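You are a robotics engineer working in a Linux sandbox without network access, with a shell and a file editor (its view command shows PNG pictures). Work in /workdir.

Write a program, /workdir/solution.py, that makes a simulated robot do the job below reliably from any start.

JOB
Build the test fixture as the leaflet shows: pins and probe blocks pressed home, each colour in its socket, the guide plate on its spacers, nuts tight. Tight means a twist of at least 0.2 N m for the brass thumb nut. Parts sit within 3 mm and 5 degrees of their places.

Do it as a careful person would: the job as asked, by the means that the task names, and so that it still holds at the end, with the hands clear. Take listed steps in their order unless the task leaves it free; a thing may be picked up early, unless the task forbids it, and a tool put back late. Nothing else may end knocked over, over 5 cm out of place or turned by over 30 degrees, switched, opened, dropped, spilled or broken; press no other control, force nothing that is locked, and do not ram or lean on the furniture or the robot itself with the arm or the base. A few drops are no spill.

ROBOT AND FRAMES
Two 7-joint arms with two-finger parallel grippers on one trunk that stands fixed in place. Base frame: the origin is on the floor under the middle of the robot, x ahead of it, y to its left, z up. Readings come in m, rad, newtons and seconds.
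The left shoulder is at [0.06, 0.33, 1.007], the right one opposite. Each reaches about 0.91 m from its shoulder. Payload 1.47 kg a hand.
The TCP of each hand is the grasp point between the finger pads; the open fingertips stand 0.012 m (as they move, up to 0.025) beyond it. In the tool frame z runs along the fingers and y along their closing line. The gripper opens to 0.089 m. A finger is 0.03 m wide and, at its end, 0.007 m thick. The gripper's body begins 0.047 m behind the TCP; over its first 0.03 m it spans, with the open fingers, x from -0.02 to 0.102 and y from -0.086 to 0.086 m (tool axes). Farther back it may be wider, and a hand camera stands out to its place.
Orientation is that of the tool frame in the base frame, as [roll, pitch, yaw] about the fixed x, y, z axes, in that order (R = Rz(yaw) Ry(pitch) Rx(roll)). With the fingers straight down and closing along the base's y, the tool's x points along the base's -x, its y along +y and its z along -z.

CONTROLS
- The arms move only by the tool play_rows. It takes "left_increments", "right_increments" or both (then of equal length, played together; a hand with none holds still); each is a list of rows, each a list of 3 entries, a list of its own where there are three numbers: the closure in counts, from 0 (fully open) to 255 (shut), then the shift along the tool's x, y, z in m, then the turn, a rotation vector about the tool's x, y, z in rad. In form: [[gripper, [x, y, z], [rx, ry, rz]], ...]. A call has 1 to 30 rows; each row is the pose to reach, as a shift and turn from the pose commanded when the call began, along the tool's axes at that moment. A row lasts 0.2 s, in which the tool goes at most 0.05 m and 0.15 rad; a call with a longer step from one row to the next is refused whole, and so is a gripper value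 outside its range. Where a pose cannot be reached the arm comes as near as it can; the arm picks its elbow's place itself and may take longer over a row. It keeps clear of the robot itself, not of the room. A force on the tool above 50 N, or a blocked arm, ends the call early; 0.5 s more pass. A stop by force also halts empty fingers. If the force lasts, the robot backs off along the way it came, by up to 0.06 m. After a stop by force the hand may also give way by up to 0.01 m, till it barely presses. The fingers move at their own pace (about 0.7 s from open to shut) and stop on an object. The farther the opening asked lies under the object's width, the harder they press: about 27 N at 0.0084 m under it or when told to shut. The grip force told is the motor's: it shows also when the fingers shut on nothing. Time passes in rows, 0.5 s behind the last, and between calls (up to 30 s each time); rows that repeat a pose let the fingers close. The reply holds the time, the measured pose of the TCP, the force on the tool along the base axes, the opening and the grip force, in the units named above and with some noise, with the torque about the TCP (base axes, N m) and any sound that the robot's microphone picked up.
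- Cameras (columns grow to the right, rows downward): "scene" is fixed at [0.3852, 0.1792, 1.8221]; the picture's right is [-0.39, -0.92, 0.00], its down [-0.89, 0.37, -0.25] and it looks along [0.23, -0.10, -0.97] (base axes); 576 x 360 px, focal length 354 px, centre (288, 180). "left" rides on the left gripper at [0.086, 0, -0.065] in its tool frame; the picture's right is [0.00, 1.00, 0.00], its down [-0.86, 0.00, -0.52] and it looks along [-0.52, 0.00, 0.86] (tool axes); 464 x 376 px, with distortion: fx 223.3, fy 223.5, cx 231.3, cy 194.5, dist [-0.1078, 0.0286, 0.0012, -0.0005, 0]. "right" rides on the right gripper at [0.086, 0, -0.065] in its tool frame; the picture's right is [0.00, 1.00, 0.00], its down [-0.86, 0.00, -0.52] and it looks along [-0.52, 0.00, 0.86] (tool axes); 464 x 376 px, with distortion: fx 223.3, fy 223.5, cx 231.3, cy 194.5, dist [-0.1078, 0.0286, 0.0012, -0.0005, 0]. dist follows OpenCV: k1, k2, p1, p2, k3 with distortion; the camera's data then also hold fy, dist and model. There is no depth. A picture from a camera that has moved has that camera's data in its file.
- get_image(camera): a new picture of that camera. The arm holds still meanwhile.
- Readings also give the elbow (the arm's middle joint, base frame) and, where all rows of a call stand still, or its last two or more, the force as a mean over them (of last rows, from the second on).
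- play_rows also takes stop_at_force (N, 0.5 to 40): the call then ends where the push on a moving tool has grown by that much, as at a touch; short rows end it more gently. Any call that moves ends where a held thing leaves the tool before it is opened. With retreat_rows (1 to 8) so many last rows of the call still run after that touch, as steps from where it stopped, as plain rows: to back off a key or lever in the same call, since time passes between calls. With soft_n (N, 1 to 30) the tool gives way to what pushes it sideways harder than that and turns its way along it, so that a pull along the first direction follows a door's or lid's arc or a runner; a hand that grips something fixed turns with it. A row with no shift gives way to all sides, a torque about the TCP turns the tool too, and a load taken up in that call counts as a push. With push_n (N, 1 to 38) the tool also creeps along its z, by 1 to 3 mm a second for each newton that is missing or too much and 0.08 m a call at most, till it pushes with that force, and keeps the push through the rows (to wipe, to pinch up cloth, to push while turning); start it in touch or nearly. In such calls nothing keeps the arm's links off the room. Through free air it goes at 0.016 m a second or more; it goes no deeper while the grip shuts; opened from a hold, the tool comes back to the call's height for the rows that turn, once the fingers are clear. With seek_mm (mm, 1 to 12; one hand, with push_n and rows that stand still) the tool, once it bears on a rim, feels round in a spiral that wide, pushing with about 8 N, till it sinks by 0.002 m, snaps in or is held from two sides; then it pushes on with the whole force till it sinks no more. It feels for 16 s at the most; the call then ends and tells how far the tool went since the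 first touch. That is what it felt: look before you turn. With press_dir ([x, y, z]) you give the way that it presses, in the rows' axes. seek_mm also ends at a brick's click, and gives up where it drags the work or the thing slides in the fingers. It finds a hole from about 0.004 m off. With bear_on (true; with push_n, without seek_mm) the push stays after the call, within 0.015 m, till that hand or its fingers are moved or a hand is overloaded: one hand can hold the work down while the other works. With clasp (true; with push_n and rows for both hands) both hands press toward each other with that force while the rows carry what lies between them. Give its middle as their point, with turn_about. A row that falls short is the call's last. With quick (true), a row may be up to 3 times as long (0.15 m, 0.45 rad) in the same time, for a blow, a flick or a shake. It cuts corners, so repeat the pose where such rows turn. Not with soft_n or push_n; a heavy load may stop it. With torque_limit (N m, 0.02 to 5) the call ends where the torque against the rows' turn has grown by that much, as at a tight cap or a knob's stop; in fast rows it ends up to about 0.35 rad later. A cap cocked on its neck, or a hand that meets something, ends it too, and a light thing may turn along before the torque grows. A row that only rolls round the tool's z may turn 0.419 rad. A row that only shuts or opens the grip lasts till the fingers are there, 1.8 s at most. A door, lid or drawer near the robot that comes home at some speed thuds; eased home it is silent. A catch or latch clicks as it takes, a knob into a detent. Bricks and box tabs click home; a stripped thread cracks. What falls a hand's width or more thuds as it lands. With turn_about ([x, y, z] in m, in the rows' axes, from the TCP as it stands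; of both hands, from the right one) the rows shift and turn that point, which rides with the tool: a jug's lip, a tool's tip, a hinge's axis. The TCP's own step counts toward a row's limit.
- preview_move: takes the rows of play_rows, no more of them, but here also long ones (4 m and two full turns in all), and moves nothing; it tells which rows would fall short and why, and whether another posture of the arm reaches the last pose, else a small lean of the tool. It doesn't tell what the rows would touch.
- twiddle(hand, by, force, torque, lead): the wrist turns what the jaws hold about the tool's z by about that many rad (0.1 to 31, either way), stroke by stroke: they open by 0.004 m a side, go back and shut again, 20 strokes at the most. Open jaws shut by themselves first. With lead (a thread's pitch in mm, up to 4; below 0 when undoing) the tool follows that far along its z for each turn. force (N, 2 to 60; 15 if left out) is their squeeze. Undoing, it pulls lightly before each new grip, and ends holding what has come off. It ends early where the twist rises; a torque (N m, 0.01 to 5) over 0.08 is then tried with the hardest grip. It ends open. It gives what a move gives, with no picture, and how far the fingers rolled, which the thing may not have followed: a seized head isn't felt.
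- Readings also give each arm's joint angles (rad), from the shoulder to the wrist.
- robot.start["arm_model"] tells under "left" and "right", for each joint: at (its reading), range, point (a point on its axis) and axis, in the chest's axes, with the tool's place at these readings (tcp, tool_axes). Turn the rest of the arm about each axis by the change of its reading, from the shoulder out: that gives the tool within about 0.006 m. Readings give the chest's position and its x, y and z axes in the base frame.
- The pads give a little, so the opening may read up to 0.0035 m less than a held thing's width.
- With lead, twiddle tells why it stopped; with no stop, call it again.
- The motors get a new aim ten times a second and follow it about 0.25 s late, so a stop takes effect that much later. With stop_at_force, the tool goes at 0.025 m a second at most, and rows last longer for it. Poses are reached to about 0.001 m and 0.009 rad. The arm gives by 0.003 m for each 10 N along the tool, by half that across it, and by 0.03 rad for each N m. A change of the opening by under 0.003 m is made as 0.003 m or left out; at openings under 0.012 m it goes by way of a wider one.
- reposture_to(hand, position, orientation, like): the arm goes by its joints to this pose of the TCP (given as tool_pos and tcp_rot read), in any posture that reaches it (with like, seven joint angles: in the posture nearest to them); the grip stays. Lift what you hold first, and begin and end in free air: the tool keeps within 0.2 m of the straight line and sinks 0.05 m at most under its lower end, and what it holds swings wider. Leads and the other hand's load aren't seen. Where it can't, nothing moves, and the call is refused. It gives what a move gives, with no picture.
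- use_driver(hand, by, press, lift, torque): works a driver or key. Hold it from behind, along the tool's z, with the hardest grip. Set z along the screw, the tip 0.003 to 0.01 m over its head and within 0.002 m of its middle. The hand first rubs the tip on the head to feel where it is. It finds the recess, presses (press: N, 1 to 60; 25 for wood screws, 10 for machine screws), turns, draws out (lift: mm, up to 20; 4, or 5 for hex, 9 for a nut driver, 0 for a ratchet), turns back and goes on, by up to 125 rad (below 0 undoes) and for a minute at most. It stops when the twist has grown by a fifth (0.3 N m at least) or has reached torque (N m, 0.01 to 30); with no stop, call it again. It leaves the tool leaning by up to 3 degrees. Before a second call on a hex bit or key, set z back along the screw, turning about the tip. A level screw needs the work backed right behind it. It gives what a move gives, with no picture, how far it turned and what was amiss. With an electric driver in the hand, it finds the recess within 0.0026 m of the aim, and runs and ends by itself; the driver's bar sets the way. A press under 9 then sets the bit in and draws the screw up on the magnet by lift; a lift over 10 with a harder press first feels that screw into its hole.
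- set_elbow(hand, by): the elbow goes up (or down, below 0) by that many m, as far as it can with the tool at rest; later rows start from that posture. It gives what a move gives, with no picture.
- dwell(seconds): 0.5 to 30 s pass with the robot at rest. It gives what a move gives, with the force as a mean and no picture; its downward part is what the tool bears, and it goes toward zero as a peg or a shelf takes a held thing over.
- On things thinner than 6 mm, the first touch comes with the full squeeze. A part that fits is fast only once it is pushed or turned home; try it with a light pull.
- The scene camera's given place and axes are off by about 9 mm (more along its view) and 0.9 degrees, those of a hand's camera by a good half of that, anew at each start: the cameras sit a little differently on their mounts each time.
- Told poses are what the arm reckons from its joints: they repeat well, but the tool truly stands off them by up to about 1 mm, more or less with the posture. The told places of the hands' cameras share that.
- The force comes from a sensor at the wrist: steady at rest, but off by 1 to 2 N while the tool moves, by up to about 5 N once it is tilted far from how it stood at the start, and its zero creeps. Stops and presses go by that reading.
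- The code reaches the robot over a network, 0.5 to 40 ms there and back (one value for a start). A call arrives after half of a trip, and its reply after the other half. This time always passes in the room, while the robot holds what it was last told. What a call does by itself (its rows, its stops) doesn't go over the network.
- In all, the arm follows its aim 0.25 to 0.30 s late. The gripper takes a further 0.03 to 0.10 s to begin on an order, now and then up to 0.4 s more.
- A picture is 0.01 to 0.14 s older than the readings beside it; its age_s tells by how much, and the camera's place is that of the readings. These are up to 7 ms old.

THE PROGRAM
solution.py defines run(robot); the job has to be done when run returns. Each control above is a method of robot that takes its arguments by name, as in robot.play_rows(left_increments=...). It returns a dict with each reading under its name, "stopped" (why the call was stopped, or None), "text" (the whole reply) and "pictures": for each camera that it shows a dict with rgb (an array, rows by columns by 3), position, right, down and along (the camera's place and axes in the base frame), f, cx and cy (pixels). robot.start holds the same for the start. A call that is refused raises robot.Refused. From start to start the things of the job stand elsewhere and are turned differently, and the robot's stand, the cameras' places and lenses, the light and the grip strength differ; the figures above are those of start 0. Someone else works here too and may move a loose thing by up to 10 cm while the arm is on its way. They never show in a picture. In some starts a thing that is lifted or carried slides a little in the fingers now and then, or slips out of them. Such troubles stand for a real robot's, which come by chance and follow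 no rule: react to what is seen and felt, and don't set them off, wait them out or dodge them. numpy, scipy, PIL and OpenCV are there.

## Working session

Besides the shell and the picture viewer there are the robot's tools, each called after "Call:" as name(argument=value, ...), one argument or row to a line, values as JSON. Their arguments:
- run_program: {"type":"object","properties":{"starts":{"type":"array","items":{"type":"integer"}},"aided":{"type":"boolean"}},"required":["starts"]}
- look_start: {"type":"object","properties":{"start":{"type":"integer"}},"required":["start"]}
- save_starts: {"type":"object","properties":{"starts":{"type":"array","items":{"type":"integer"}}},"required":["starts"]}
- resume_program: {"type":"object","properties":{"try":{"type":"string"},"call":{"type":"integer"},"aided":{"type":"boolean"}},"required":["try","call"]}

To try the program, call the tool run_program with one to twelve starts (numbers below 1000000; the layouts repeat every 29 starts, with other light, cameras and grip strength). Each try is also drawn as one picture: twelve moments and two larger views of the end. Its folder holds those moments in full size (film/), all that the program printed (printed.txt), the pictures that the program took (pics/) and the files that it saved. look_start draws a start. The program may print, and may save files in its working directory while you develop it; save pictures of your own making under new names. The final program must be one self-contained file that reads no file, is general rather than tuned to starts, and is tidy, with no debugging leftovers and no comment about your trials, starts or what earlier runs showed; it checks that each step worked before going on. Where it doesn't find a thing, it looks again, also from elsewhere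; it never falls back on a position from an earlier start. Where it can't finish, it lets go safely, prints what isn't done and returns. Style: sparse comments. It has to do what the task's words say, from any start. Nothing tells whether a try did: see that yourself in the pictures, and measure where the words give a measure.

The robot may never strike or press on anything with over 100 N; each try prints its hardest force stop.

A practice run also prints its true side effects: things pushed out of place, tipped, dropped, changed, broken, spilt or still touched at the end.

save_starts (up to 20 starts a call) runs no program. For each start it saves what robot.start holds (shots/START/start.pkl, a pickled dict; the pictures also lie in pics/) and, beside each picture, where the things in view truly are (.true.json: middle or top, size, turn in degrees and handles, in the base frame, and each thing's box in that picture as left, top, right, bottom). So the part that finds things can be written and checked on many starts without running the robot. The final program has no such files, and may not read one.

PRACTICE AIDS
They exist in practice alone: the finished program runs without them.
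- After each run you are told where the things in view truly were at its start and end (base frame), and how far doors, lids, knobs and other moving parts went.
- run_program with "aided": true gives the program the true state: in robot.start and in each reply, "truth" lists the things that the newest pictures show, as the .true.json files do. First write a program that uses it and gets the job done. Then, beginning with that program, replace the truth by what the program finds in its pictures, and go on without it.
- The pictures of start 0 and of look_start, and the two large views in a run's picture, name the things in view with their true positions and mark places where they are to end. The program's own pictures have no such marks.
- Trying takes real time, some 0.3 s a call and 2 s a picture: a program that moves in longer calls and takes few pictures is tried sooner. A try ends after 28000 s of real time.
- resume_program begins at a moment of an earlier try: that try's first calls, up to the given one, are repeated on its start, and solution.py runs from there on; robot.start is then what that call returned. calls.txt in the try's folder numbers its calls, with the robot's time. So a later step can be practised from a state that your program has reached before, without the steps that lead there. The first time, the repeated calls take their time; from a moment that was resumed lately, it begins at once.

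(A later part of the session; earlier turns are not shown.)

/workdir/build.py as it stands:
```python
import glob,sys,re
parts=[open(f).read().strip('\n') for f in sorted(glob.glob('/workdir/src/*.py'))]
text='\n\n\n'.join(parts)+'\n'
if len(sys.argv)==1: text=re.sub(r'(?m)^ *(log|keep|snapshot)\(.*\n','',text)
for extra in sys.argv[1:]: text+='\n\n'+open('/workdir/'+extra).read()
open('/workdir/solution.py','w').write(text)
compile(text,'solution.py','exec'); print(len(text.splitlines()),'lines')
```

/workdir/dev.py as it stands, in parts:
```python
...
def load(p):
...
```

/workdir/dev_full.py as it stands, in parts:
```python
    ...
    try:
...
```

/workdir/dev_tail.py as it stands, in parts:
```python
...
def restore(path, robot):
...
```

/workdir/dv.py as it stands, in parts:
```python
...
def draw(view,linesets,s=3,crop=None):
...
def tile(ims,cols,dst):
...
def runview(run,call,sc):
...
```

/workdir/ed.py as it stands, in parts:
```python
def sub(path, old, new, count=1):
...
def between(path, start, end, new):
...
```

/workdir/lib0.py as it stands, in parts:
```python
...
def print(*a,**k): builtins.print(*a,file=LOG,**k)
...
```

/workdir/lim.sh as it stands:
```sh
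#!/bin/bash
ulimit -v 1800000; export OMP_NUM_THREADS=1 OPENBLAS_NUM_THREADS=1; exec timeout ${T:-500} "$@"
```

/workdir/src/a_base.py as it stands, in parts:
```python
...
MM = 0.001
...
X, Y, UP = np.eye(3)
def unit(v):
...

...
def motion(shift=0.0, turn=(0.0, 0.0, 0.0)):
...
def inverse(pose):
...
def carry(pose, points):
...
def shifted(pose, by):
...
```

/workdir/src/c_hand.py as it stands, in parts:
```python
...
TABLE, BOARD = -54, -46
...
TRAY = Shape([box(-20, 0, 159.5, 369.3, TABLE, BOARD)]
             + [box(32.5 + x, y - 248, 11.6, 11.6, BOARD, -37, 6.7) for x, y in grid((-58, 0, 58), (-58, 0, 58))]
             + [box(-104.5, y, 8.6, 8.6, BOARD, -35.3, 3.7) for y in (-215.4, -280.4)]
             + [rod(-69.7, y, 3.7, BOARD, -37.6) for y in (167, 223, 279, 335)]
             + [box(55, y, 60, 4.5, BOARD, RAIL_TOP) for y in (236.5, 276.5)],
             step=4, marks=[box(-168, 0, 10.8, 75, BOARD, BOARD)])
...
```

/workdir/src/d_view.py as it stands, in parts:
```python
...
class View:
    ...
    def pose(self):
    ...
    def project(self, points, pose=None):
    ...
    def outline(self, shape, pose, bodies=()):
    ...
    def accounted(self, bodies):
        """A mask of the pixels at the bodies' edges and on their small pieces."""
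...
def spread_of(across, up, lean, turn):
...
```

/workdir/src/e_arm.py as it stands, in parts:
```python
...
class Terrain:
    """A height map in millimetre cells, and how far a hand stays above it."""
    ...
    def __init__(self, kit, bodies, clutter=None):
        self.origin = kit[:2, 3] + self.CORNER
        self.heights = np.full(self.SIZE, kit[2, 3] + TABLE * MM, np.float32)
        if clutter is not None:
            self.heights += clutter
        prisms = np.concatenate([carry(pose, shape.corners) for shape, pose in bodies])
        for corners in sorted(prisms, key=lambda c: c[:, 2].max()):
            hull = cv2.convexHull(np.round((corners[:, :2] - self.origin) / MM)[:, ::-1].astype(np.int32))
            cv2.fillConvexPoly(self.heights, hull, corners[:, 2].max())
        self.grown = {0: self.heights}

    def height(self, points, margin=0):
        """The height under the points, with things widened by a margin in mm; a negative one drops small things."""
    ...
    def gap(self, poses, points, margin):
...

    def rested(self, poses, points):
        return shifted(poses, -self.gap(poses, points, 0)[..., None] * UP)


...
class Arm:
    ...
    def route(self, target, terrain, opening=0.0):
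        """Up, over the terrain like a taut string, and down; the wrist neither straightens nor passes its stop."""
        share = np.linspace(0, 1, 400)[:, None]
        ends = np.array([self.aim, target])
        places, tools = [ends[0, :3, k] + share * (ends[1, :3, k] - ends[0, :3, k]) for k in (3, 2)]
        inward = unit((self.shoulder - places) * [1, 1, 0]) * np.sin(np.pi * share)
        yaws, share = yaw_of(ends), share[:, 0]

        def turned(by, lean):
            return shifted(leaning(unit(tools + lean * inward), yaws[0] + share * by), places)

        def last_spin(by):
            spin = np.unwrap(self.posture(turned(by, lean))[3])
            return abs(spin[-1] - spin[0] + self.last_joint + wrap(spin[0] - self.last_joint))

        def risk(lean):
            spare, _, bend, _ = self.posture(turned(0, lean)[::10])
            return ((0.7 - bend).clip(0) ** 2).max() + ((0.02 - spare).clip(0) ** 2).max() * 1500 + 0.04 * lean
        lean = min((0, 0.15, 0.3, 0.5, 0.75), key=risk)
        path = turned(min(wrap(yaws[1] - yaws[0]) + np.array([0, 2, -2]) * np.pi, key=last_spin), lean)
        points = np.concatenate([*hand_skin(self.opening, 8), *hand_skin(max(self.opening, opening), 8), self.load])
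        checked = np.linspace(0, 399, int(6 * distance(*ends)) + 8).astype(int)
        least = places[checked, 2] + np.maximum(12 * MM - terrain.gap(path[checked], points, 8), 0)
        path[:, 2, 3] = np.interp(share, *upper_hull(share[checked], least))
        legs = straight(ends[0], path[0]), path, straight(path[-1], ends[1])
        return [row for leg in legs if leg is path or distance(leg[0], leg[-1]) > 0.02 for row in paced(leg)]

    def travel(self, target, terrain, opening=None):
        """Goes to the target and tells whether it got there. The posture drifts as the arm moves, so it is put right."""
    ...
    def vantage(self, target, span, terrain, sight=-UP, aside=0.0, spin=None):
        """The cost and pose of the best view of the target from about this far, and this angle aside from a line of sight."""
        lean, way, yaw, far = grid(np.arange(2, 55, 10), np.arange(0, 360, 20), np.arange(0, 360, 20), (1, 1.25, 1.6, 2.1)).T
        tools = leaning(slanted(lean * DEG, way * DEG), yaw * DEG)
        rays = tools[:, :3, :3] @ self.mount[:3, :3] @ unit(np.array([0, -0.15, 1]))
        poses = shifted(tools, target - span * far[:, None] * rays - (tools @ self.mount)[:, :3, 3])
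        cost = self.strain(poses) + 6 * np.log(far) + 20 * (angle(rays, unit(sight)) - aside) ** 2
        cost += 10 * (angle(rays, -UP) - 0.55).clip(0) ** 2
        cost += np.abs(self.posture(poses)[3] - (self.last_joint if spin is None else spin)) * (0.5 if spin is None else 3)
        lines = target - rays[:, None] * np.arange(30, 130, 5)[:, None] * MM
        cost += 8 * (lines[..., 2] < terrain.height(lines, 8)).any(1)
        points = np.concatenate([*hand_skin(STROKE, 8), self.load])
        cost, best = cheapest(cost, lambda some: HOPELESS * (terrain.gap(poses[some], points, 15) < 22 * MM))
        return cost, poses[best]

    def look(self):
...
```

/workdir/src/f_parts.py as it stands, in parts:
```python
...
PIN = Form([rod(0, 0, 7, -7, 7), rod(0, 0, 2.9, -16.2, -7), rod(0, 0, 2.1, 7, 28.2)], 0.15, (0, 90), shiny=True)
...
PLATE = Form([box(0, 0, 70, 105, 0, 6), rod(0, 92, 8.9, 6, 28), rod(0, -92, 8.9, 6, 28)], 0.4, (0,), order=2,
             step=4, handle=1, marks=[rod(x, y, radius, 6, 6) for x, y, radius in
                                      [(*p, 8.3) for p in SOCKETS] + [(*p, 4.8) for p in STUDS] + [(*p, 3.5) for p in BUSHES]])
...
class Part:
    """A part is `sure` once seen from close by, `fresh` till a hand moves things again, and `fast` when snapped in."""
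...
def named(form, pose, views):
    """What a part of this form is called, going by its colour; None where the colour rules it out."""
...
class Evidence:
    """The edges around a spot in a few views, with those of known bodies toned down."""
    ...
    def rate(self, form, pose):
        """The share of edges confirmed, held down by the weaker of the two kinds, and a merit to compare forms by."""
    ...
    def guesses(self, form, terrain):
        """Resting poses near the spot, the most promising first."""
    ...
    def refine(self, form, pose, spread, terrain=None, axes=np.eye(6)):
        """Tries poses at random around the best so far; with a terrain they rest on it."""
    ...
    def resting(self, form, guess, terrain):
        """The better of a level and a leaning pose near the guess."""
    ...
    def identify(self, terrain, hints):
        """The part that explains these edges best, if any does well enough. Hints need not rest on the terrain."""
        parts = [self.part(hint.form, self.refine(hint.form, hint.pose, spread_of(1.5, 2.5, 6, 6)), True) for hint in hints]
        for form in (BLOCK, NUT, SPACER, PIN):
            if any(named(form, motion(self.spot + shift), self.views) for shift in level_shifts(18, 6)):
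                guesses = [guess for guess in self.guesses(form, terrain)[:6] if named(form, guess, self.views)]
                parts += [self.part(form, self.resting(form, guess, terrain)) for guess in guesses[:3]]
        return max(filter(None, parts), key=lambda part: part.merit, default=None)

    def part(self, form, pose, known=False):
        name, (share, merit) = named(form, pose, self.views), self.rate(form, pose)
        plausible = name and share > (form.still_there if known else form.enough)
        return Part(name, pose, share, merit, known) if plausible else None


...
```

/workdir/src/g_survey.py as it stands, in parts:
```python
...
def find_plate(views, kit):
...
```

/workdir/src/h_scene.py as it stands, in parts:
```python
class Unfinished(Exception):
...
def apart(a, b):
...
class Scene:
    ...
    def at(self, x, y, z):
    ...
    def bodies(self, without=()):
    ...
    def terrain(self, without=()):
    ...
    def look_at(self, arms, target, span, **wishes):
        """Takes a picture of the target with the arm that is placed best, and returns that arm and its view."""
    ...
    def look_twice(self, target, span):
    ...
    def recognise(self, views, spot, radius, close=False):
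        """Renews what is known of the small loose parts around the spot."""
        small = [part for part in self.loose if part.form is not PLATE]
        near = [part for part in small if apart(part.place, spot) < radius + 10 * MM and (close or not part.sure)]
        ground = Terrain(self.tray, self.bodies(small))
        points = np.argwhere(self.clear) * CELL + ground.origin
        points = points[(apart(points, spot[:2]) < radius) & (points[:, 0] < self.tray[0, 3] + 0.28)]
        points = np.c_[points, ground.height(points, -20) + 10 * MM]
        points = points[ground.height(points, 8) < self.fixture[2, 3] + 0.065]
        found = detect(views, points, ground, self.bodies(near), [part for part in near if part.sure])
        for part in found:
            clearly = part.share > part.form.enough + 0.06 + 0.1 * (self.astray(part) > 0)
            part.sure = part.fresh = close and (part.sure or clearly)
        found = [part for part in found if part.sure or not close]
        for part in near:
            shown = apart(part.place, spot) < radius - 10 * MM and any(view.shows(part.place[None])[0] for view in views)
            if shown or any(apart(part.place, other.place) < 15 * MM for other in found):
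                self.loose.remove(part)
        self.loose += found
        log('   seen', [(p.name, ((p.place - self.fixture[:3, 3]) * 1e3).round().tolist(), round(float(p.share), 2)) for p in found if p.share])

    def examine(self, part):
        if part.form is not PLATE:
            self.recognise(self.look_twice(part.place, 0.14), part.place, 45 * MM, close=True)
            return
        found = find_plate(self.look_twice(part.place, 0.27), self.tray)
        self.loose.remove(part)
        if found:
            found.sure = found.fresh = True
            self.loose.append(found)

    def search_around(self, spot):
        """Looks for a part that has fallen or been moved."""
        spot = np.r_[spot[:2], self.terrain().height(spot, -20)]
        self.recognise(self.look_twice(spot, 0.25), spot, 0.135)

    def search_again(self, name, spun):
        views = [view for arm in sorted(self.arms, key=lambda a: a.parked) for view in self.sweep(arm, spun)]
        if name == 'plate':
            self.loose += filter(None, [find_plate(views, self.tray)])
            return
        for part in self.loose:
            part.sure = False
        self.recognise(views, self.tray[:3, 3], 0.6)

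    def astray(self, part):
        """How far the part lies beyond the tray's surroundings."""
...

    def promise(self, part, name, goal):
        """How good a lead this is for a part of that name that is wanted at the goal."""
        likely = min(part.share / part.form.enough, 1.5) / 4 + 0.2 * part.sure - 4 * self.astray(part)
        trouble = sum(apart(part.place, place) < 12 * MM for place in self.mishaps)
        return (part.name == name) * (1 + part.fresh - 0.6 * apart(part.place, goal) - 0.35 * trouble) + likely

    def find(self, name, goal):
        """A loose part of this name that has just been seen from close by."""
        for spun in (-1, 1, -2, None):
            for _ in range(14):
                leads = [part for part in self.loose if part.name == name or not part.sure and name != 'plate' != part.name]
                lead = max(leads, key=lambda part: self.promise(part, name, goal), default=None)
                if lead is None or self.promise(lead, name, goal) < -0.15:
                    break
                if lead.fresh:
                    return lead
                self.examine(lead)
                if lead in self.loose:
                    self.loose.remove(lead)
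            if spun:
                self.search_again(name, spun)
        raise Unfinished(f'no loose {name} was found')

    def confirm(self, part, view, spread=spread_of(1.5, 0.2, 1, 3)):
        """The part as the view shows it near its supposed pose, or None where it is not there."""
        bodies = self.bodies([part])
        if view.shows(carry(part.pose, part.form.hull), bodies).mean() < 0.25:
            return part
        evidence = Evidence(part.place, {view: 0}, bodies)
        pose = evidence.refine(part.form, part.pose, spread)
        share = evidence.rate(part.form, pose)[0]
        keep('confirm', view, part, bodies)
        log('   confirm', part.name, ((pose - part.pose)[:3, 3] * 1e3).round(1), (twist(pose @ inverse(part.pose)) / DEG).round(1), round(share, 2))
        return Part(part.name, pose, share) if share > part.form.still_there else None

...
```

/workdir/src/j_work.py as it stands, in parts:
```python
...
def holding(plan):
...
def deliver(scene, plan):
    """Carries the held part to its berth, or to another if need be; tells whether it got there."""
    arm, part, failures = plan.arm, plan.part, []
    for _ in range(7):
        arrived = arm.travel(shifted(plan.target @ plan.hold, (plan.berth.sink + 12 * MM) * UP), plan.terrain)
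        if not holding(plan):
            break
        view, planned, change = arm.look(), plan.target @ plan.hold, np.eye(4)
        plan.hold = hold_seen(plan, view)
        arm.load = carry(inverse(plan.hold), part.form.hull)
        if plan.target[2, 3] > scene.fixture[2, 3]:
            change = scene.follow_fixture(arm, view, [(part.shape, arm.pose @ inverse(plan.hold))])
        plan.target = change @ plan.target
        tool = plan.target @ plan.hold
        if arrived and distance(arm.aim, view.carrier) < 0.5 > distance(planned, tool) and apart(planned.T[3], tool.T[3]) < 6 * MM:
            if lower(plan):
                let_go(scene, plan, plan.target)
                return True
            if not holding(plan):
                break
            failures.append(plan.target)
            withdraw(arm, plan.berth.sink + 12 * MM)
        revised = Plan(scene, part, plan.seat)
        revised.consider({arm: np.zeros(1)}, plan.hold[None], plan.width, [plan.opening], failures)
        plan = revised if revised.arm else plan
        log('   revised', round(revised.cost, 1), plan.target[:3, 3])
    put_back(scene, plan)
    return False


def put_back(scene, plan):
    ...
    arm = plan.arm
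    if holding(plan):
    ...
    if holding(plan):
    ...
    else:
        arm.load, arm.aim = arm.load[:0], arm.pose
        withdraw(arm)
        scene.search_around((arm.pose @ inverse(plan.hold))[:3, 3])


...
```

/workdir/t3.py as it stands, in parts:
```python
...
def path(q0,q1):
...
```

View /workdir/v/a.png

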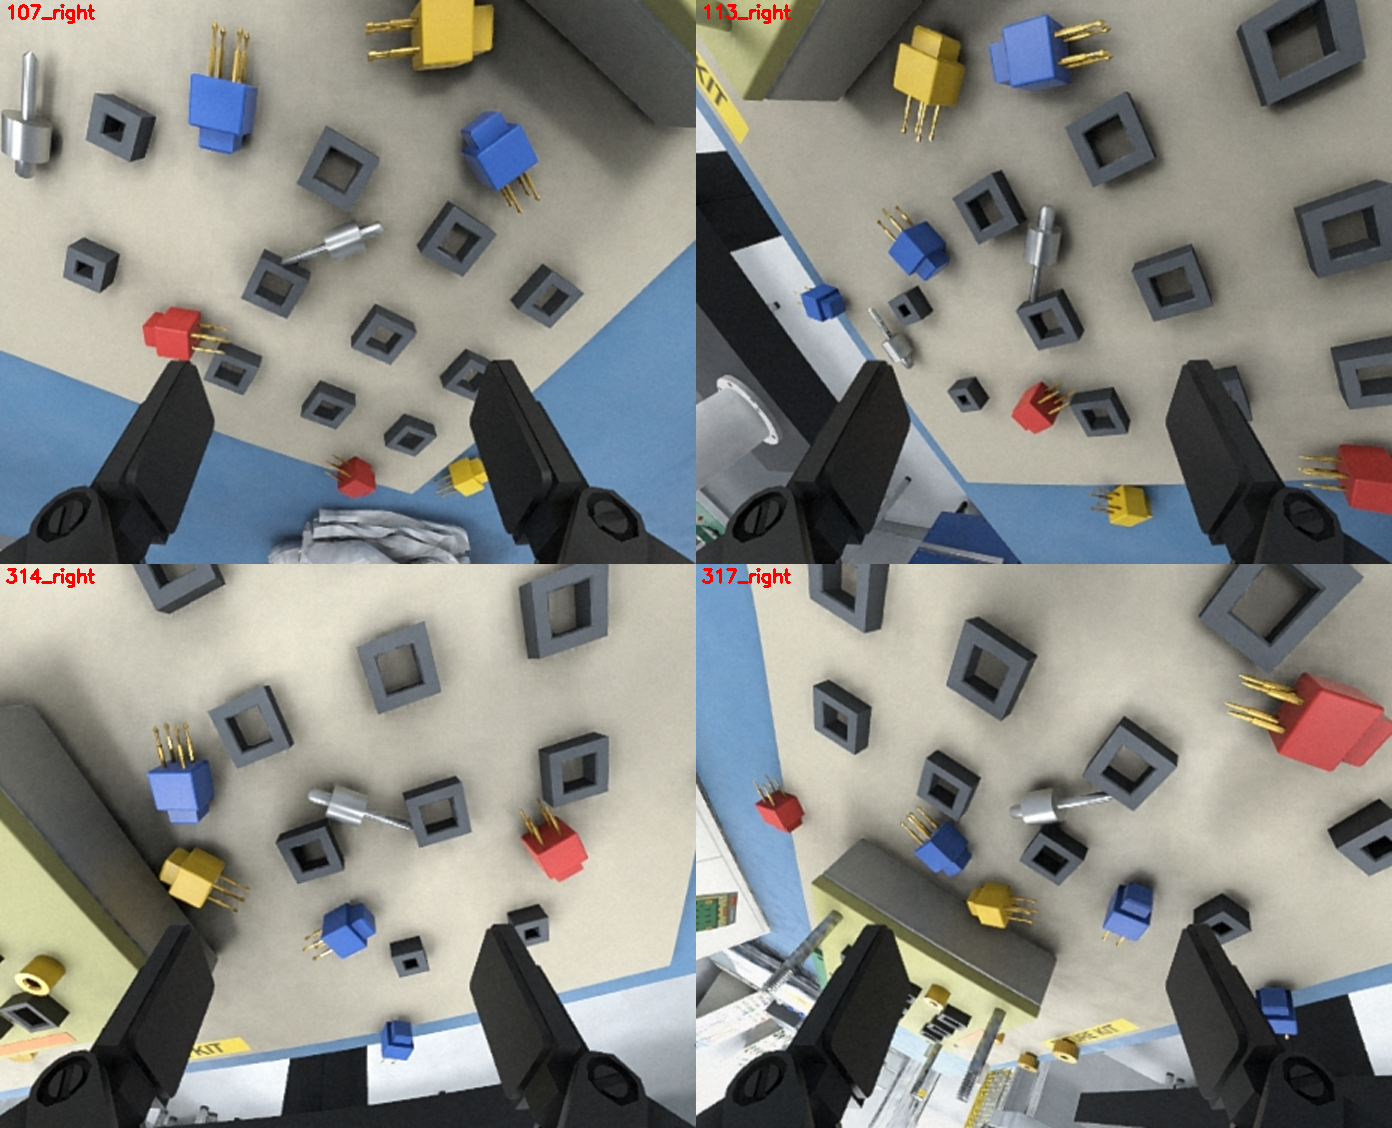

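```bash
cd /workdir && cat > r5.py <<'EOF'
from dv import *
run='034_start12'; sc=restore(f'runs/{run}/snap_0.pkl',None)
views=[runview(run,c,sc) for c in (88,94)]
lead=min(sc.loose,key=lambda p:apart(p.place,sc.at(-6,-208,0)[:3,3])); print(lead.name,(lead.place-sc.fixture[:3,3])*1e3,lead.pose[:3,2],lead.share)
small=[p for p in sc.loose if p.form is not PLATE]; ground=Terrain(sc.tray,sc.bodies(small)); bodies=sc.bodies([lead])
masks={v:v.accounted(bodies+[(v.fingers,v.carrier)]) for v in views}
ev=Evidence(sc.at(-6,-208,-36)[:3,3],masks,[])
P=lambda p:((p[:3,3]-sc.fixture[:3,3])*1e3,p[:3,2])
gs=ev.guesses(PIN,ground)
for g in gs[:6]:
    r=ev.resting(PIN,g,ground); print(*P(g),named(PIN,g,views),'->',*P(r),np.array(ev.rate(PIN,r)))
r=ev.resting(PIN,lead.pose,ground); print('lead',*P(r),ev.rate(PIN,r))
r2=ev.refine(PIN,lead.pose,spread_of(1.5,2.5,6,6)); print('lead free',*P(r2),ev.rate(PIN,r2))
ims=[]
for v in views:
    c=v.project(r[None,:3,3])[0]
    ims.append(draw(v,[carry(r2,v.outline(PIN.shape,r2)),carry(sc.tray,v.outline(TRAY,sc.tray))],5,(c.real-60,c.imag-60,c.real+60,c.imag+60)))
tile(ims,2,'v/a.png')
EOF
./lim.sh python3 r5.py
```

```text
pin [  -9.18 -212.76  -38.22] [-0.66 -0.75  0.  ] 0.24078191414298783
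[  -8.97 -214.    -39.09] [-0.77 -0.64  0.  ] pin -> [  -9.11 -214.82  -38.76] [-0.74 -0.67  0.  ] [ 0.17 44.62]
[  -2.97 -202.    -39.09] [-0.5  -0.87  0.  ] pin -> [  -3.21 -203.84  -41.09] [-0.6  -0.8   0.02] [0.12 2.02]
[  -8.97 -217.    -39.09] [0.5  0.87 0.  ] pin -> [  -7.78 -215.77  -39.14] [0.53 0.85 0.  ] [ 0.14 29.11]
[ -20.97 -223.    -39.09] [0.77 0.64 0.  ] pin -> [ -21.42 -222.47  -39.35] [ 0.76  0.65 -0.02] [ 0.06 13.36]
[  -5.97 -217.    -39.09] [-0.17 -0.98 -0.  ] pin -> [  -5.64 -216.17  -37.86] [-0.31 -0.95  0.04] [ 0.12 -1.65]
[ -14.97 -211.    -39.09] [0.17 0.98 0.  ] pin -> [ -15.97 -211.68  -39.01] [0.27 0.95 0.15] [  0.09 -45.82]
lead [  -9.77 -213.84  -37.76] [-0.69 -0.72  0.  ] (np.float64(0.21298367554523467), np.float64(88.51635662042338))
lead free [  -9.95 -213.89  -38.58] [-0.66 -0.75 -0.01] (np.float64(0.26101699618150476), np.float64(105.47348559134016))
```

View /workdir/v/a.png

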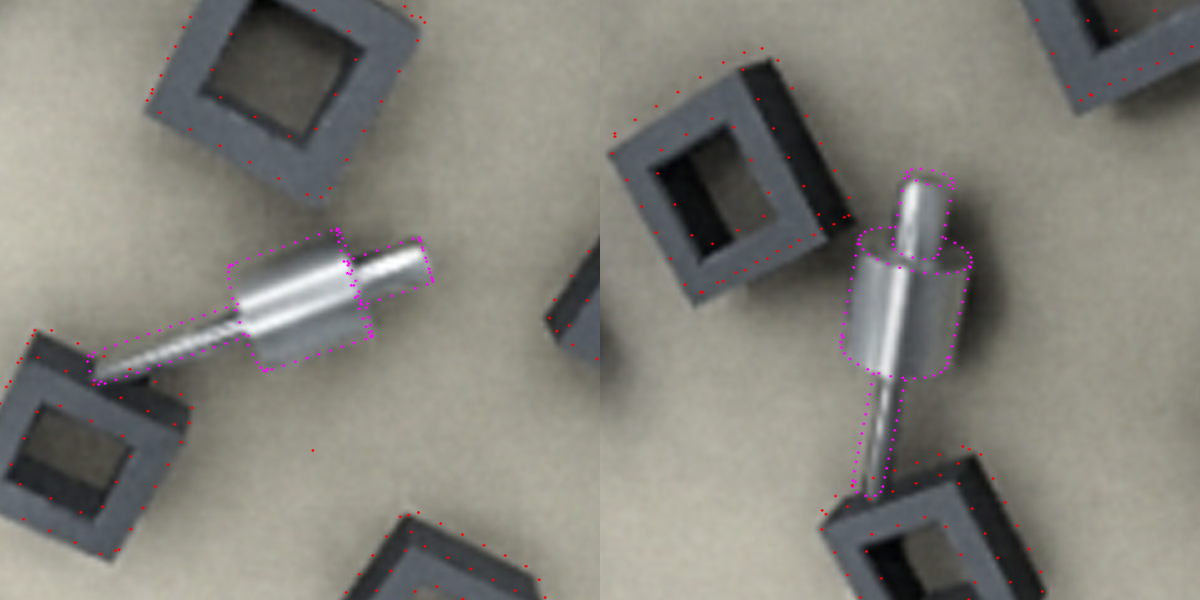

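```bash
cd /workdir && cat > e5.py <<'EOF'
from ed import *
sub('f_parts',"""        parts = [self.part(hint.form, self.refine(hint.form, hint.pose, spread_of(1.5, 2.5, 6, 6)), True) for hint in hints]
""","""        parts = [self.part(hint.form, self.refine(hint.form, hint.pose, spread_of(1.5, 2.5, 6, 6)), hint.sure, 0.85)
                 for hint in hints]
""")
sub('f_parts',"def part(self, form, pose, known=False):","def part(self, form, pose, known=False, credit=1.0):")
sub('f_parts',"Part(name, pose, share, merit, known)","Part(name, pose, share, credit * merit, known)")
sub('h_scene',"[part for part in near if part.sure])","[part for part in near if part.sure or close and part.share])")
# headroom
sub('e_arm',"""        self.grown = {0: self.heights}
""","""        self.grown, self.board = {0: self.heights}, kit[2, 3] + BOARD * MM
""")
sub('e_arm',"""    def rested(self""","""    def headroom(self, poses, points, margin):
        \"\"\"The gap, allowing for a part that may have been put anywhere meanwhile.\"\"\"
        placed = carry(poses, points)
        return (placed[..., 2] - self.height(placed, margin).clip(self.board + 24 * MM)).min(-1)

    def rested(self""")
sub('e_arm',"12 * MM - terrain.gap(path[checked], points, 8)","12 * MM - terrain.headroom(path[checked], points, 8)")
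sub('e_arm',"(terrain.gap(poses[some], points, 15) < 22 * MM)","(terrain.headroom(poses[some], points, 15) < 16 * MM)")
# examine
between('h_scene',"    def examine(self, part):","    def search_around(",'''    def examine(self, part):
        """Renews what is known of the part and its neighbours from close by; a doubtful one gets a third look."""
        if part.form is PLATE:
            found = find_plate(self.look_twice(part.place, 0.27), self.tray)
            self.loose.remove(part)
            if found:
                found.sure = found.fresh = True
                self.loose.append(found)
            return
        views = self.look_twice(part.place, 0.14)
        if any(not other.sure and other.share for other in self.recognise(views, part.place, 45 * MM, close=True)):
            sight = unit(part.place - views[0].eye) + unit(part.place - views[1].eye)
            views.append(self.look_at(self.arms, part.place, 0.14, sight=sight, aside=0.6)[1])
            self.recognise(views, part.place, 45 * MM, close=True)

''')
sub('h_scene',"""        found = [part for part in found if part.sure or not close]
""","")
sub('h_scene',"""any(apart(part.place, other.place) < 15 * MM for other in found):
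                self.loose.remove(part)
        self.loose += found
""","""any(apart(part.place, other.place) < 15 * MM for other in kept):
                self.loose.remove(part)
        self.loose += kept
""")
sub('h_scene',"""        for part in near:
            shown""","""        kept = [part for part in found if part.sure or not close]
        for part in near:
            shown""")
sub('h_scene',"for p in found if p.share])\n","for p in kept if p.share])\n        return [part for part in found if apart(part.place, spot) < 20 * MM]\n")
sub('h_scene','"""Renews what is known of the small loose parts around the spot."""','"""Renews what is known of the small loose parts around the spot, and returns what seems to be right at it."""')
between('h_scene',"    def search_around(","    def search_again(",'''    def search_around(self, spot, name):
        """Looks for a part that has fallen or been moved; failing that, it is most likely right at the spot."""
        spot = np.r_[spot[:2], self.terrain().height(spot, -20)]
        self.recognise(self.look_twice(spot, 0.25), spot, 0.135)
        self.loose.append(Part(name, motion(spot + 7 * MM * UP)))

''')
between('h_scene',"    def promise(","    def confirm(",'''    def promise(self, part, name, goal):
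        """How good a lead this is for a part of that name that is wanted at the goal."""
        certainty = min(part.share / part.form.enough, 1.5)
        if part.name != name:
            return 0.3 - 0.2 * certainty - 4 * self.astray(part)
        trouble = sum(apart(part.place, place) < 12 * MM for place in self.mishaps)
        bother = 0.6 * apart(part.place, goal) + 0.35 * min(trouble, 2) + 4 * self.astray(part)
        return 1.1 + part.fresh + certainty / 4 + 0.2 * part.sure - bother

    def find(self, name, goal):
        """A loose part of this name that has just been seen from close by."""
        for spun, least in ((-1, 0.04), (1, -0.15), (-2, -0.4), (None, -0.8)):
            for _ in range(16):
                leads = [part for part in self.loose if part.name == name or not part.sure and name != 'plate' != part.name]
                lead = max(leads, key=lambda part: self.promise(part, name, goal), default=None)
                if lead is None or self.promise(lead, name, goal) < least:
                    break
                if lead.fresh:
                    return lead
                self.examine(lead)
                if lead in self.loose:
                    self.loose.remove(lead)
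                if lead.sure and name != 'plate' and not any(part.fresh and part.name == name for part in self.loose):
                    self.search_around(lead.place, 'unknown')
            if spun:
                self.search_again(name, spun)
        raise Unfinished(f'no loose {name} was found')

''')
sub('j_work',"scene.search_around((arm.pose @ inverse(plan.hold))[:3, 3])","scene.search_around(place, plan.part.name)")
sub('j_work',"""        arm.load, arm.aim = arm.load[:0], arm.pose
""","""        arm.load, arm.aim, place = arm.load[:0], arm.pose, (arm.pose @ inverse(plan.hold))[:3, 3]
""")
sub('j_work',"""        arrived = arm.travel(shifted(plan.target @ plan.hold, (plan.berth.sink + 12 * MM) * UP), plan.terrain)
""","""        above = shifted(plan.target @ plan.hold, (plan.berth.sink + 12 * MM) * UP)
        arrived = holding(plan) and arm.travel(above, plan.terrain)
""")
EOF
python3 e5.py; python3 build.py dev_tail.py dev_full.py; cat ed.py
```

```text
1919 lines
def sub(path, old, new, count=1):
    path='/workdir/src/'+path+'.py' if '.' not in path else path
    s=open(path).read(); assert s.count(old)>=1, (path, old); assert count==0 or s.count(old)==count, (path, 'count', s.count(old), old); open(path,'w').write(s.replace(old,new))
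def between(path, start, end, new):
    path='/workdir/src/'+path+'.py' if '.' not in path else path
    s=open(path).read(); i=s.index(start); j=s.index(end,i) if end else len(s); open(path,'w').write(s[:i]+new+s[j:])
```

```bash
cd /workdir && for f in runs/03[124]*/log.txt; do echo "$f slips $(grep -c 'left the tool' $f) grips $(grep -c 'approach off' $f)"; done; grep -h -B12 "left the tool" runs/03[124]*/log.txt | grep "plan\|left the tool" | sed 's/ q=[^]]*\]//' | cut -c1-160; echo; grep -h "in hand" runs/032*/log.txt | tr -d '[]' | awk '{m=sqrt($3*$3+$4*$4+$5*$5); a=sqrt($6*$6+$7*$7+$8*$8); if (m>2.2||a>4) print}' | head -30; grep -h "truth hand" runs/032*/log.txt | tr -d '[]' | awk '{m=sqrt($3*$3+$4*$4+$5*$5); if (m>2.8) print}'
```

```text
runs/031_start10/log.txt slips 0 grips 14
runs/031_start13/log.txt slips 0 grips 2
runs/031_start16/log.txt slips 0 grips 15
runs/032_start0/log.txt slips 1 grips 12
runs/032_start15/log.txt slips 1 grips 41
runs/032_start17/log.txt slips 0 grips 48
runs/032_start18/log.txt slips 0 grips 31
runs/032_start21/log.txt slips 0 grips 40
runs/032_start23/log.txt slips 1 grips 59
runs/034_start0/log.txt slips 0 grips 5
runs/034_start12/log.txt slips 0 grips 3
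runs/034_start2/log.txt slips 0 grips 3
runs/034_start25/log.txt slips 1 grips 5
runs/034_start7/log.txt slips 2 grips 6
runs/034_start8/log.txt slips 0 grips 3
>> plan pin [  -2. -176.  -38.] lG8.0skew30[a50 x8 d3]
  #139 t=226 l play 19 p=[0.6896, -0.0837, 0.857] op=0.0056 F=[0.1, 0.4, -0.1] stopped in row 4 (left hand): the held thing left the tool; the commanded pose is
  #182 t=304 l play 20 p=[0.6201, 0.1664, 0.8726] op=0.005 F=[0.4, 0.9, 0.4] stopped in row 8 (left hand): the held thing left the tool; the commanded pose is n
  #2001 t=2938 l play 3 p=[0.6265, 0.1674, 0.8197] op=0.0164 F=[-0.2, 0.1, -1.7] stopped in row 3 (left hand): the held thing left the tool; the commanded pose 
  #112 t=193 l play 2 p=[0.6006, 0.0814, 0.8103] op=0.0 F=[0.1, 0.4, 0.4] stopped in row 2 (left hand): the held thing left the tool; the commanded pose is now 
>> plan pin [ 122. -324.  -39.] rR6.0[a-80 x-4 d3]
  #144 t=232 r play 2 p=[0.8168, -0.3947, 0.8124] op=0.0053 F=[-0.5, 0.0, 0.5] stopped in row 2 (right hand): the held thing left the tool; the commanded pose i
>> plan pin [-120.  205.  -39.] rG2.8[a90 x-24 d3]
  #348 t=583 r play 17 p=[0.5849, 0.0624, 0.8784] op=0.0 F=[-0.4, 0.3, 0.1] stopped in row 4 (right hand): the held thing left the tool; the commanded pose is n

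   in hand -0.3 -3.2 -0.   1.1 -0.   1.6 0.46
   in hand  1.4  3.1 -0.  0.4 0.3 3.2 0.36
   in hand -1.5  0.1 -0.4 -0.2  4.3 -0.3 0.51
   in hand -0.   0.   2.5 -0.  -2.8 -0.2 0.71
   in hand -0.1 -0.   0.6 -0.  -4.  -0.1 0.69
   in hand -0.1 -0.  -2.9  0.   0.1 -0.6 0.53
   in hand  0.8  0.1 -0.  -0.5 -5.6 -0.1 0.57
   in hand -0.7 -2.7  0.  -2.4  0.3 -0.  0.54
   in hand  1.5 -0.1  0.1  0.1 -4.1  0.  0.57
   in hand -1.7 -2.1 -0.   2.2 -1.6 -0.5 0.55
      truth hand  0.8 -0.5 -2.8 tilt 6 vs 0
      truth hand  0.1 -2.4 -1.5 tilt 95 vs 90
      truth hand  1.4  3.2 -0.4 tilt 93 vs 90
      truth hand  0.2 -2.4  1.7 tilt 0 vs 0
      truth hand  0.2  0.4 -3.3 tilt 176 vs 0
      truth hand -0.3  0.6 -3.  tilt 176 vs 0
      truth hand  6.3 -0.4 -0.2 tilt 87 vs 90
      truth hand -2.6  0.   1.5 tilt 178 vs 0
      truth hand  1.   1.2 -2.5 tilt 2 vs 0
      truth hand  0.2 -3.2 -0.8 tilt 11 vs 0
      truth hand -0.3 -4.3 -2.4 tilt 4 vs 0
      truth hand -0.2  3.1 -2.4 tilt 86 vs 90
      truth hand -3.5  4.7  2.8 tilt 88 vs 90
      truth hand 0.8 1.4 3.4 tilt 1 vs 0
      truth hand -0.1  1.5  2.5 tilt 0 vs 0
      truth hand 2.1 2.6 0.1 tilt 91 vs 90
      truth hand 3.9 0.3 1.3 tilt 94 vs 90
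      truth hand 0.5 2.3 1.7 tilt 1 vs 0
      truth hand -0.2  2.3  1.7 tilt 0 vs 0
      truth hand 0.  1.5 2.6 tilt 1 vs 0
      truth hand 0.1 2.8 2.1 tilt 1 vs 0
      truth hand 0.9 1.  2.9 tilt 1 vs 0
      truth hand 0.2 2.1 2.3 tilt 0 vs 0
      truth hand 0.3 1.2 3.1 tilt 1 vs 0
      truth hand 0.8 0.6 3.1 tilt 0 vs 0
      truth hand 0.3 3.  0.  tilt 1 vs 0
      truth hand 0.2 1.7 2.4 tilt 0 vs 0
      truth hand 0.4 1.8 2.4 tilt 0 vs 0
      truth hand  0.1 -0.1  3.3 tilt 0 vs 0
```

```bash
cd /workdir && echo '{}' > cfg.json; python3 build.py dev_tail.py dev_full.py; python3 -m pyflakes solution.py 2>/dev/null | head
```

```text
1919 lines
```

Call:
run_program(
  starts=[29,46,52,36,40,49],
  aided=true,
)

```text
start 29: the program ran to its end; ended at 602 s after 456 calls; force stops 0; side effects: none; picture: runs/035_start29/film.png
truly, at the start (base frame, m): green guide plate middle [0.75, 0.286, 0.784], turned -90.0 degrees; white spacer middle [0.655, 0.219, 0.774], turned -85.0 degrees; white spacer middle [0.629, 0.18, 0.774], turned -101.0 degrees; white spacer middle [0.499, 0.257, 0.766], turned 84.0 degrees; white spacer middle [0.627, 0.421, 0.766], turned -10.0 degrees; blue probe block middle [0.504, -0.057, 0.761], turned 130.0 degrees; red probe block middle [0.819, 0.095, 0.767], turned 129.0 degrees; blue probe block middle [0.634, -0.229, 0.767], turned -102.0 degrees; yellow probe block middle [0.808, -0.292, 0.767], turned 15.0 degrees; blue probe block middle [0.546, -0.251, 0.767], turned -20.0 degrees; red probe block middle [0.75, -0.327, 0.767], turned -80.0 degrees; red probe block middle [0.57, -0.354, 0.762], turned -75.0 degrees; yellow probe block middle [0.541, 0.019, 0.767], turned -54.0 degrees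; yellow probe block middle [0.696, -0.116, 0.767], turned -29.0 degrees; tooling pin middle [0.686, -0.144, 0.765], turned 68.0 degrees; tooling pin middle [0.621, -0.189, 0.765], turned 13.0 degrees
truly, at the end (base frame, m): green guide plate middle [0.75, 0.286, 0.784], turned -90.0 degrees; white spacer middle [0.655, 0.219, 0.774], turned -85.0 degrees; white spacer middle [0.575, 0.214, 0.774], turned -104.0 degrees; white spacer middle [0.499, 0.257, 0.766], turned 84.0 degrees; white spacer middle [0.627, 0.421, 0.766], turned -10.0 degrees; blue probe block middle [0.504, -0.057, 0.761], turned 129.0 degrees; blue probe block middle [0.634, -0.229, 0.767], turned -99.0 degrees; yellow probe block middle [0.808, -0.292, 0.767], turned 14.0 degrees; blue probe block middle [0.546, -0.251, 0.767], turned -19.0 degrees; red probe block middle [0.75, -0.327, 0.767], turned -78.0 degrees; red probe block middle [0.57, -0.354, 0.762], turned -78.0 degrees; yellow probe block middle [0.541, 0.019, 0.767], turned -52.0 degrees; yellow probe block middle [0.551, -0.122, 0.767], turned -29.0 degrees; tooling pin middle [0.573, 0.269, 0.765], turned 164.0 degrees; tooling pin middle [0.612, -0.137, 0.765], turned 13.0 degrees; brass thumb nut middle [0.566, 0.414, 0.758], turned 153.0 degrees
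FAILED Unfinished('a pin could not be fitted')
left 20 t 602 real 990

start 46: the program ran to its end; ended at 2011 s after 1138 calls; force stops 0; side effects: none; picture: runs/035_start46/film.png
truly, at the start (base frame, m): green guide plate middle [0.6, 0.286, 0.784], turned -90.0 degrees; white spacer middle [0.369, 0.312, 0.774], turned -41.0 degrees; white spacer middle [0.433, 0.048, 0.774], turned -102.0 degrees; white spacer middle [0.544, 0.416, 0.766], turned -42.0 degrees; white spacer middle [0.345, 0.365, 0.759], turned -124.0 degrees; blue probe block middle [0.657, -0.073, 0.767], turned -57.0 degrees; red probe block middle [0.647, 0.123, 0.767], turned 37.0 degrees; blue probe block middle [0.616, -0.237, 0.767], turned 105.0 degrees; yellow probe block middle [0.548, -0.156, 0.767], turned -129.0 degrees; blue probe block middle [0.373, -0.069, 0.767], turned 44.0 degrees; red probe block middle [0.433, -0.141, 0.767], turned 102.0 degrees; red probe block middle [0.561, -0.319, 0.767], turned 149.0 degrees; yellow probe block middle [0.424, -0.273, 0.767], turned 2.0 degrees; yellow probe block middle [0.474, -0.323, 0.767], turned 62.0 degrees; tooling pin middle [0.348, -0.01, 0.758], turned 169.0 degrees; tooling pin middle [0.699, -0.251, 0.76], turned 3.0 degrees
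truly, at the end (base frame, m): green guide plate middle [0.545, 0.03, 0.85], turned -90.0 degrees; white spacer middle [0.488, 0.123, 0.82], turned -87.0 degrees; white spacer middle [0.488, -0.061, 0.82], turned -43.0 degrees; white spacer middle [0.602, 0.123, 0.82], turned 74.0 degrees; blue probe block middle [0.585, 0.072, 0.825], turned 1.0 degrees; red probe block middle [0.545, -0.012, 0.824], turned -90.0 degrees; blue probe block middle [0.545, 0.03, 0.824], turned -89.0 degrees; yellow probe block middle [0.545, 0.072, 0.825], turned -91.0 degrees; blue probe block middle [0.585, -0.012, 0.824], turned -89.0 degrees; red probe block middle [0.585, 0.031, 0.824], turned -90.0 degrees; red probe block middle [0.505, 0.073, 0.824], turned -91.0 degrees; yellow probe block middle [0.505, 0.031, 0.824], turned 91.0 degrees; yellow probe block middle [0.505, -0.011, 0.824], turned 178.0 degrees; tooling pin middle [0.565, 0.1, 0.828], turned 98.0 degrees; tooling pin middle [0.525, -0.039, 0.828], turned -84.0 degrees; brass thumb nut middle [0.488, -0.061, 0.85], turned -75.0 degrees
left [] t 2011 real 3000

start 52: the program ran to its end; ended at 975 s after 721 calls; force stops 0; side effects: none; picture: runs/035_start52/film.png
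truly, at the start (base frame, m): green guide plate middle [0.7, 0.236, 0.784], turned -90.0 degrees; white spacer middle [0.652, 0.371, 0.766], turned -33.0 degrees; white spacer middle [0.465, 0.366, 0.766], turned -20.0 degrees; white spacer middle [0.478, 0.267, 0.774], turned 180.0 degrees; white spacer middle [0.475, 0.145, 0.774], turned 20.0 degrees; blue probe block middle [0.706, -0.322, 0.767], turned -133.0 degrees; red probe block middle [0.448, -0.025, 0.759], turned -157.0 degrees; blue probe block middle [0.541, -0.171, 0.767], turned -131.0 degrees; yellow probe block middle [0.487, -0.173, 0.767], turned -166.0 degrees; blue probe block middle [0.799, -0.326, 0.762], turned 0.0 degrees; red probe block middle [0.473, -0.266, 0.767], turned -105.0 degrees; red probe block middle [0.755, -0.118, 0.767], turned 129.0 degrees; yellow probe block middle [0.513, -0.054, 0.767], turned -8.0 degrees; yellow probe block middle [0.54, -0.401, 0.761], turned -154.0 degrees; tooling pin middle [0.77, -0.03, 0.765], turned 136.0 degrees; tooling pin middle [0.782, -0.365, 0.765], turned 112.0 degrees
truly, at the end (base frame, m): green guide plate middle [0.7, 0.236, 0.784], turned -90.0 degrees; white spacer middle [0.652, 0.371, 0.766], turned -33.0 degrees; white spacer middle [0.465, 0.366, 0.766], turned -20.0 degrees; white spacer middle [0.478, 0.267, 0.774], turned 180.0 degrees; white spacer middle [0.475, 0.145, 0.774], turned 21.0 degrees; blue probe block middle [0.685, 0.022, 0.824], turned -91.0 degrees; red probe block middle [0.448, -0.025, 0.759], turned -157.0 degrees; blue probe block middle [0.508, -0.131, 0.767], turned -130.0 degrees; yellow probe block middle [0.548, -0.354, 0.767], turned -165.0 degrees; blue probe block middle [0.685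, -0.062, 0.824], turned -1.0 degrees; red probe block middle [0.473, -0.266, 0.767], turned -105.0 degrees; red probe block middle [0.648, 0.003, 0.817], turned 100.0 degrees; yellow probe block middle [0.502, 0.105, 0.767], turned -8.0 degrees; yellow probe block middle [0.54, -0.401, 0.761], turned -155.0 degrees; tooling pin middle [0.665, 0.049, 0.828], turned 98.0 degrees; tooling pin middle [0.625, -0.09, 0.828], turned -82.0 degrees
FAILED Unfinished('a blue block could not be fitted')
left 16 t 975 real 1405

start 36: the program ran to its end; ended at 2157 s after 1465 calls; force stops 0; side effects: none; picture: runs/035_start36/film.png
truly, at the start (base frame, m): green guide plate middle [0.75, 0.186, 0.784], turned -90.0 degrees; white spacer middle [0.601, 0.243, 0.774], turned 27.0 degrees; white spacer middle [0.593, 0.2, 0.774], turned 8.0 degrees; white spacer middle [0.584, -0.083, 0.774], turned -166.0 degrees; white spacer middle [0.526, 0.081, 0.774], turned -61.0 degrees; blue probe block middle [0.815, -0.337, 0.767], turned 51.0 degrees; red probe block middle [0.731, -0.458, 0.759], turned 48.0 degrees; blue probe block middle [0.621, -0.266, 0.767], turned -165.0 degrees; yellow probe block middle [0.494, -0.026, 0.759], turned 174.0 degrees; blue probe block middle [0.636, -0.412, 0.767], turned -64.0 degrees; red probe block middle [0.819, -0.295, 0.767], turned 58.0 degrees; red probe block middle [0.776, -0.41, 0.767], turned -18.0 degrees; yellow probe block middle [0.57, -0.365, 0.767], turned 82.0 degrees; yellow probe block middle [0.612, -0.211, 0.767], turned -118.0 degrees; tooling pin middle [0.825, -0.084, 0.765], turned -173.0 degrees; tooling pin middle [0.81, -0.395, 0.765], turned 101.0 degrees
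truly, at the end (base frame, m): green guide plate middle [0.695, -0.07, 0.85], turned -90.0 degrees; white spacer middle [0.639, 0.022, 0.82], turned 7.0 degrees; red probe block middle [0.655, -0.028, 0.824], turned -90.0 degrees; brass thumb nut middle [0.556, -0.186, 0.766], turned -137.0 degrees; brass thumb nut middle [0.638, 0.022, 0.85], turned 146.0 degrees; brass thumb nut middle [0.751, -0.162, 0.85], turned -127.0 degrees; brass thumb nut middle [0.57, 0.101, 0.766], turned -105.0 degrees; fixture base middle [0.691, -0.07, 0.807], turned -90.0 degrees; fixture kitting board middle [0.675, -0.07, 0.76], turned -90.0 degrees
FAILED Unfinished('a nut could not be fitted')
left 2 t 2157 real 3125

start 40: the program ran to its end; ended at 782 s after 513 calls; force stops 0; side effects: none; picture: runs/035_start40/film.png
truly, at the start (base frame, m): green guide plate middle [0.75, 0.136, 0.784], turned -90.0 degrees; white spacer middle [0.563, -0.035, 0.774], turned -110.0 degrees; white spacer middle [0.537, 0.118, 0.774], turned -134.0 degrees; white spacer middle [0.535, -0.126, 0.774], turned -110.0 degrees; white spacer middle [0.657, 0.097, 0.774], turned -90.0 degrees; blue probe block middle [0.801, -0.009, 0.767], turned 40.0 degrees; red probe block middle [0.599, -0.354, 0.767], turned 178.0 degrees; blue probe block middle [0.628, -0.274, 0.767], turned -94.0 degrees; yellow probe block middle [0.794, -0.255, 0.767], turned 162.0 degrees; blue probe block middle [0.64, -0.483, 0.767], turned 151.0 degrees; red probe block middle [0.82, -0.127, 0.767], turned 136.0 degrees; red probe block middle [0.785, -0.339, 0.767], turned -137.0 degrees; yellow probe block middle [0.724, -0.272, 0.767], turned -175.0 degrees; yellow probe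 block middle [0.522, -0.316, 0.767], turned -18.0 degrees; tooling pin middle [0.677, -0.269, 0.765], turned 64.0 degrees; tooling pin middle [0.562, -0.46, 0.765], turned 114.0 degrees
truly, at the end (base frame, m): green guide plate middle [0.75, 0.136, 0.784], turned -90.0 degrees; white spacer middle [0.563, -0.035, 0.774], turned -110.0 degrees; white spacer middle [0.537, 0.118, 0.774], turned -133.0 degrees; white spacer middle [0.535, -0.126, 0.774], turned -110.0 degrees; white spacer middle [0.657, 0.097, 0.774], turned -90.0 degrees; blue probe block middle [0.796, -0.035, 0.767], turned 49.0 degrees; blue probe block middle [0.735, -0.078, 0.825], turned 2.0 degrees; yellow probe block middle [0.794, -0.255, 0.767], turned 162.0 degrees; blue probe block middle [0.734, -0.162, 0.825], turned -91.0 degrees; red probe block middle [0.555, -0.238, 0.767], turned 115.0 degrees; red probe block middle [0.785, -0.339, 0.767], turned -137.0 degrees; yellow probe block middle [0.559, 0.026, 0.767], turned -174.0 degrees; yellow probe block middle [0.522, -0.316, 0.767], turned -18.0 degrees; tooling pin middle [0.715, -0.05, 0.828], turned 149.0 degrees; tooling pin middle [0.675, -0.19, 0.828], turned -66.0 degrees; brass thumb nut middle [0.611, 0.172, 0.766], turned 123.0 degrees
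FAILED Unfinished('a blue block could not be fitted')
left 16 t 782 real 1141

start 49: the program ran to its end; ended at 3201 s after 1851 calls; force stops 0; side effects: none; picture: runs/035_start49/film.png
truly, at the start (base frame, m): green guide plate middle [0.75, 0.236, 0.784], turned -90.0 degrees; white spacer middle [0.607, 0.311, 0.774], turned 11.0 degrees; white spacer middle [0.533, 0.175, 0.774], turned -91.0 degrees; white spacer middle [0.507, 0.366, 0.766], turned 146.0 degrees; white spacer middle [0.804, -0.062, 0.774], turned -177.0 degrees; blue probe block middle [0.83, -0.025, 0.767], turned 171.0 degrees; red probe block middle [0.749, -0.176, 0.767], turned 34.0 degrees; blue probe block middle [0.718, -0.237, 0.767], turned -40.0 degrees; yellow probe block middle [0.56, -0.007, 0.767], turned -144.0 degrees; blue probe block middle [0.588, -0.185, 0.767], turned -95.0 degrees; red probe block middle [0.562, -0.128, 0.767], turned -53.0 degrees; red probe block middle [0.563, -0.41, 0.759], turned -111.0 degrees; yellow probe block middle [0.498, 0.017, 0.762], turned -135.0 degrees; yellow probe block middle [0.523, -0.303, 0.767], turned 168.0 degrees; tooling pin middle [0.838, -0.267, 0.765], turned -142.0 degrees; tooling pin middle [0.69, -0.311, 0.765], turned 74.0 degrees
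truly, at the end (base frame, m): green guide plate middle [0.693, -0.02, 0.85], turned -89.0 degrees; white spacer middle [0.749, 0.072, 0.82], turned 176.0 degrees; white spacer middle [0.635, 0.07, 0.82], turned -115.0 degrees; brass thumb nut middle [0.642, 0.121, 0.77], turned 48.0 degrees; brass thumb nut middle [0.752, -0.112, 0.85], turned 3.0 degrees; brass thumb nut middle [0.637, -0.033, 0.85], turned 37.0 degrees; brass thumb nut middle [0.563, 0.347, 0.766], turned 131.0 degrees
FAILED ValueError('zero-size array to reduction operation minimum which has no identity')
left 3 t 3201 real 4792
```

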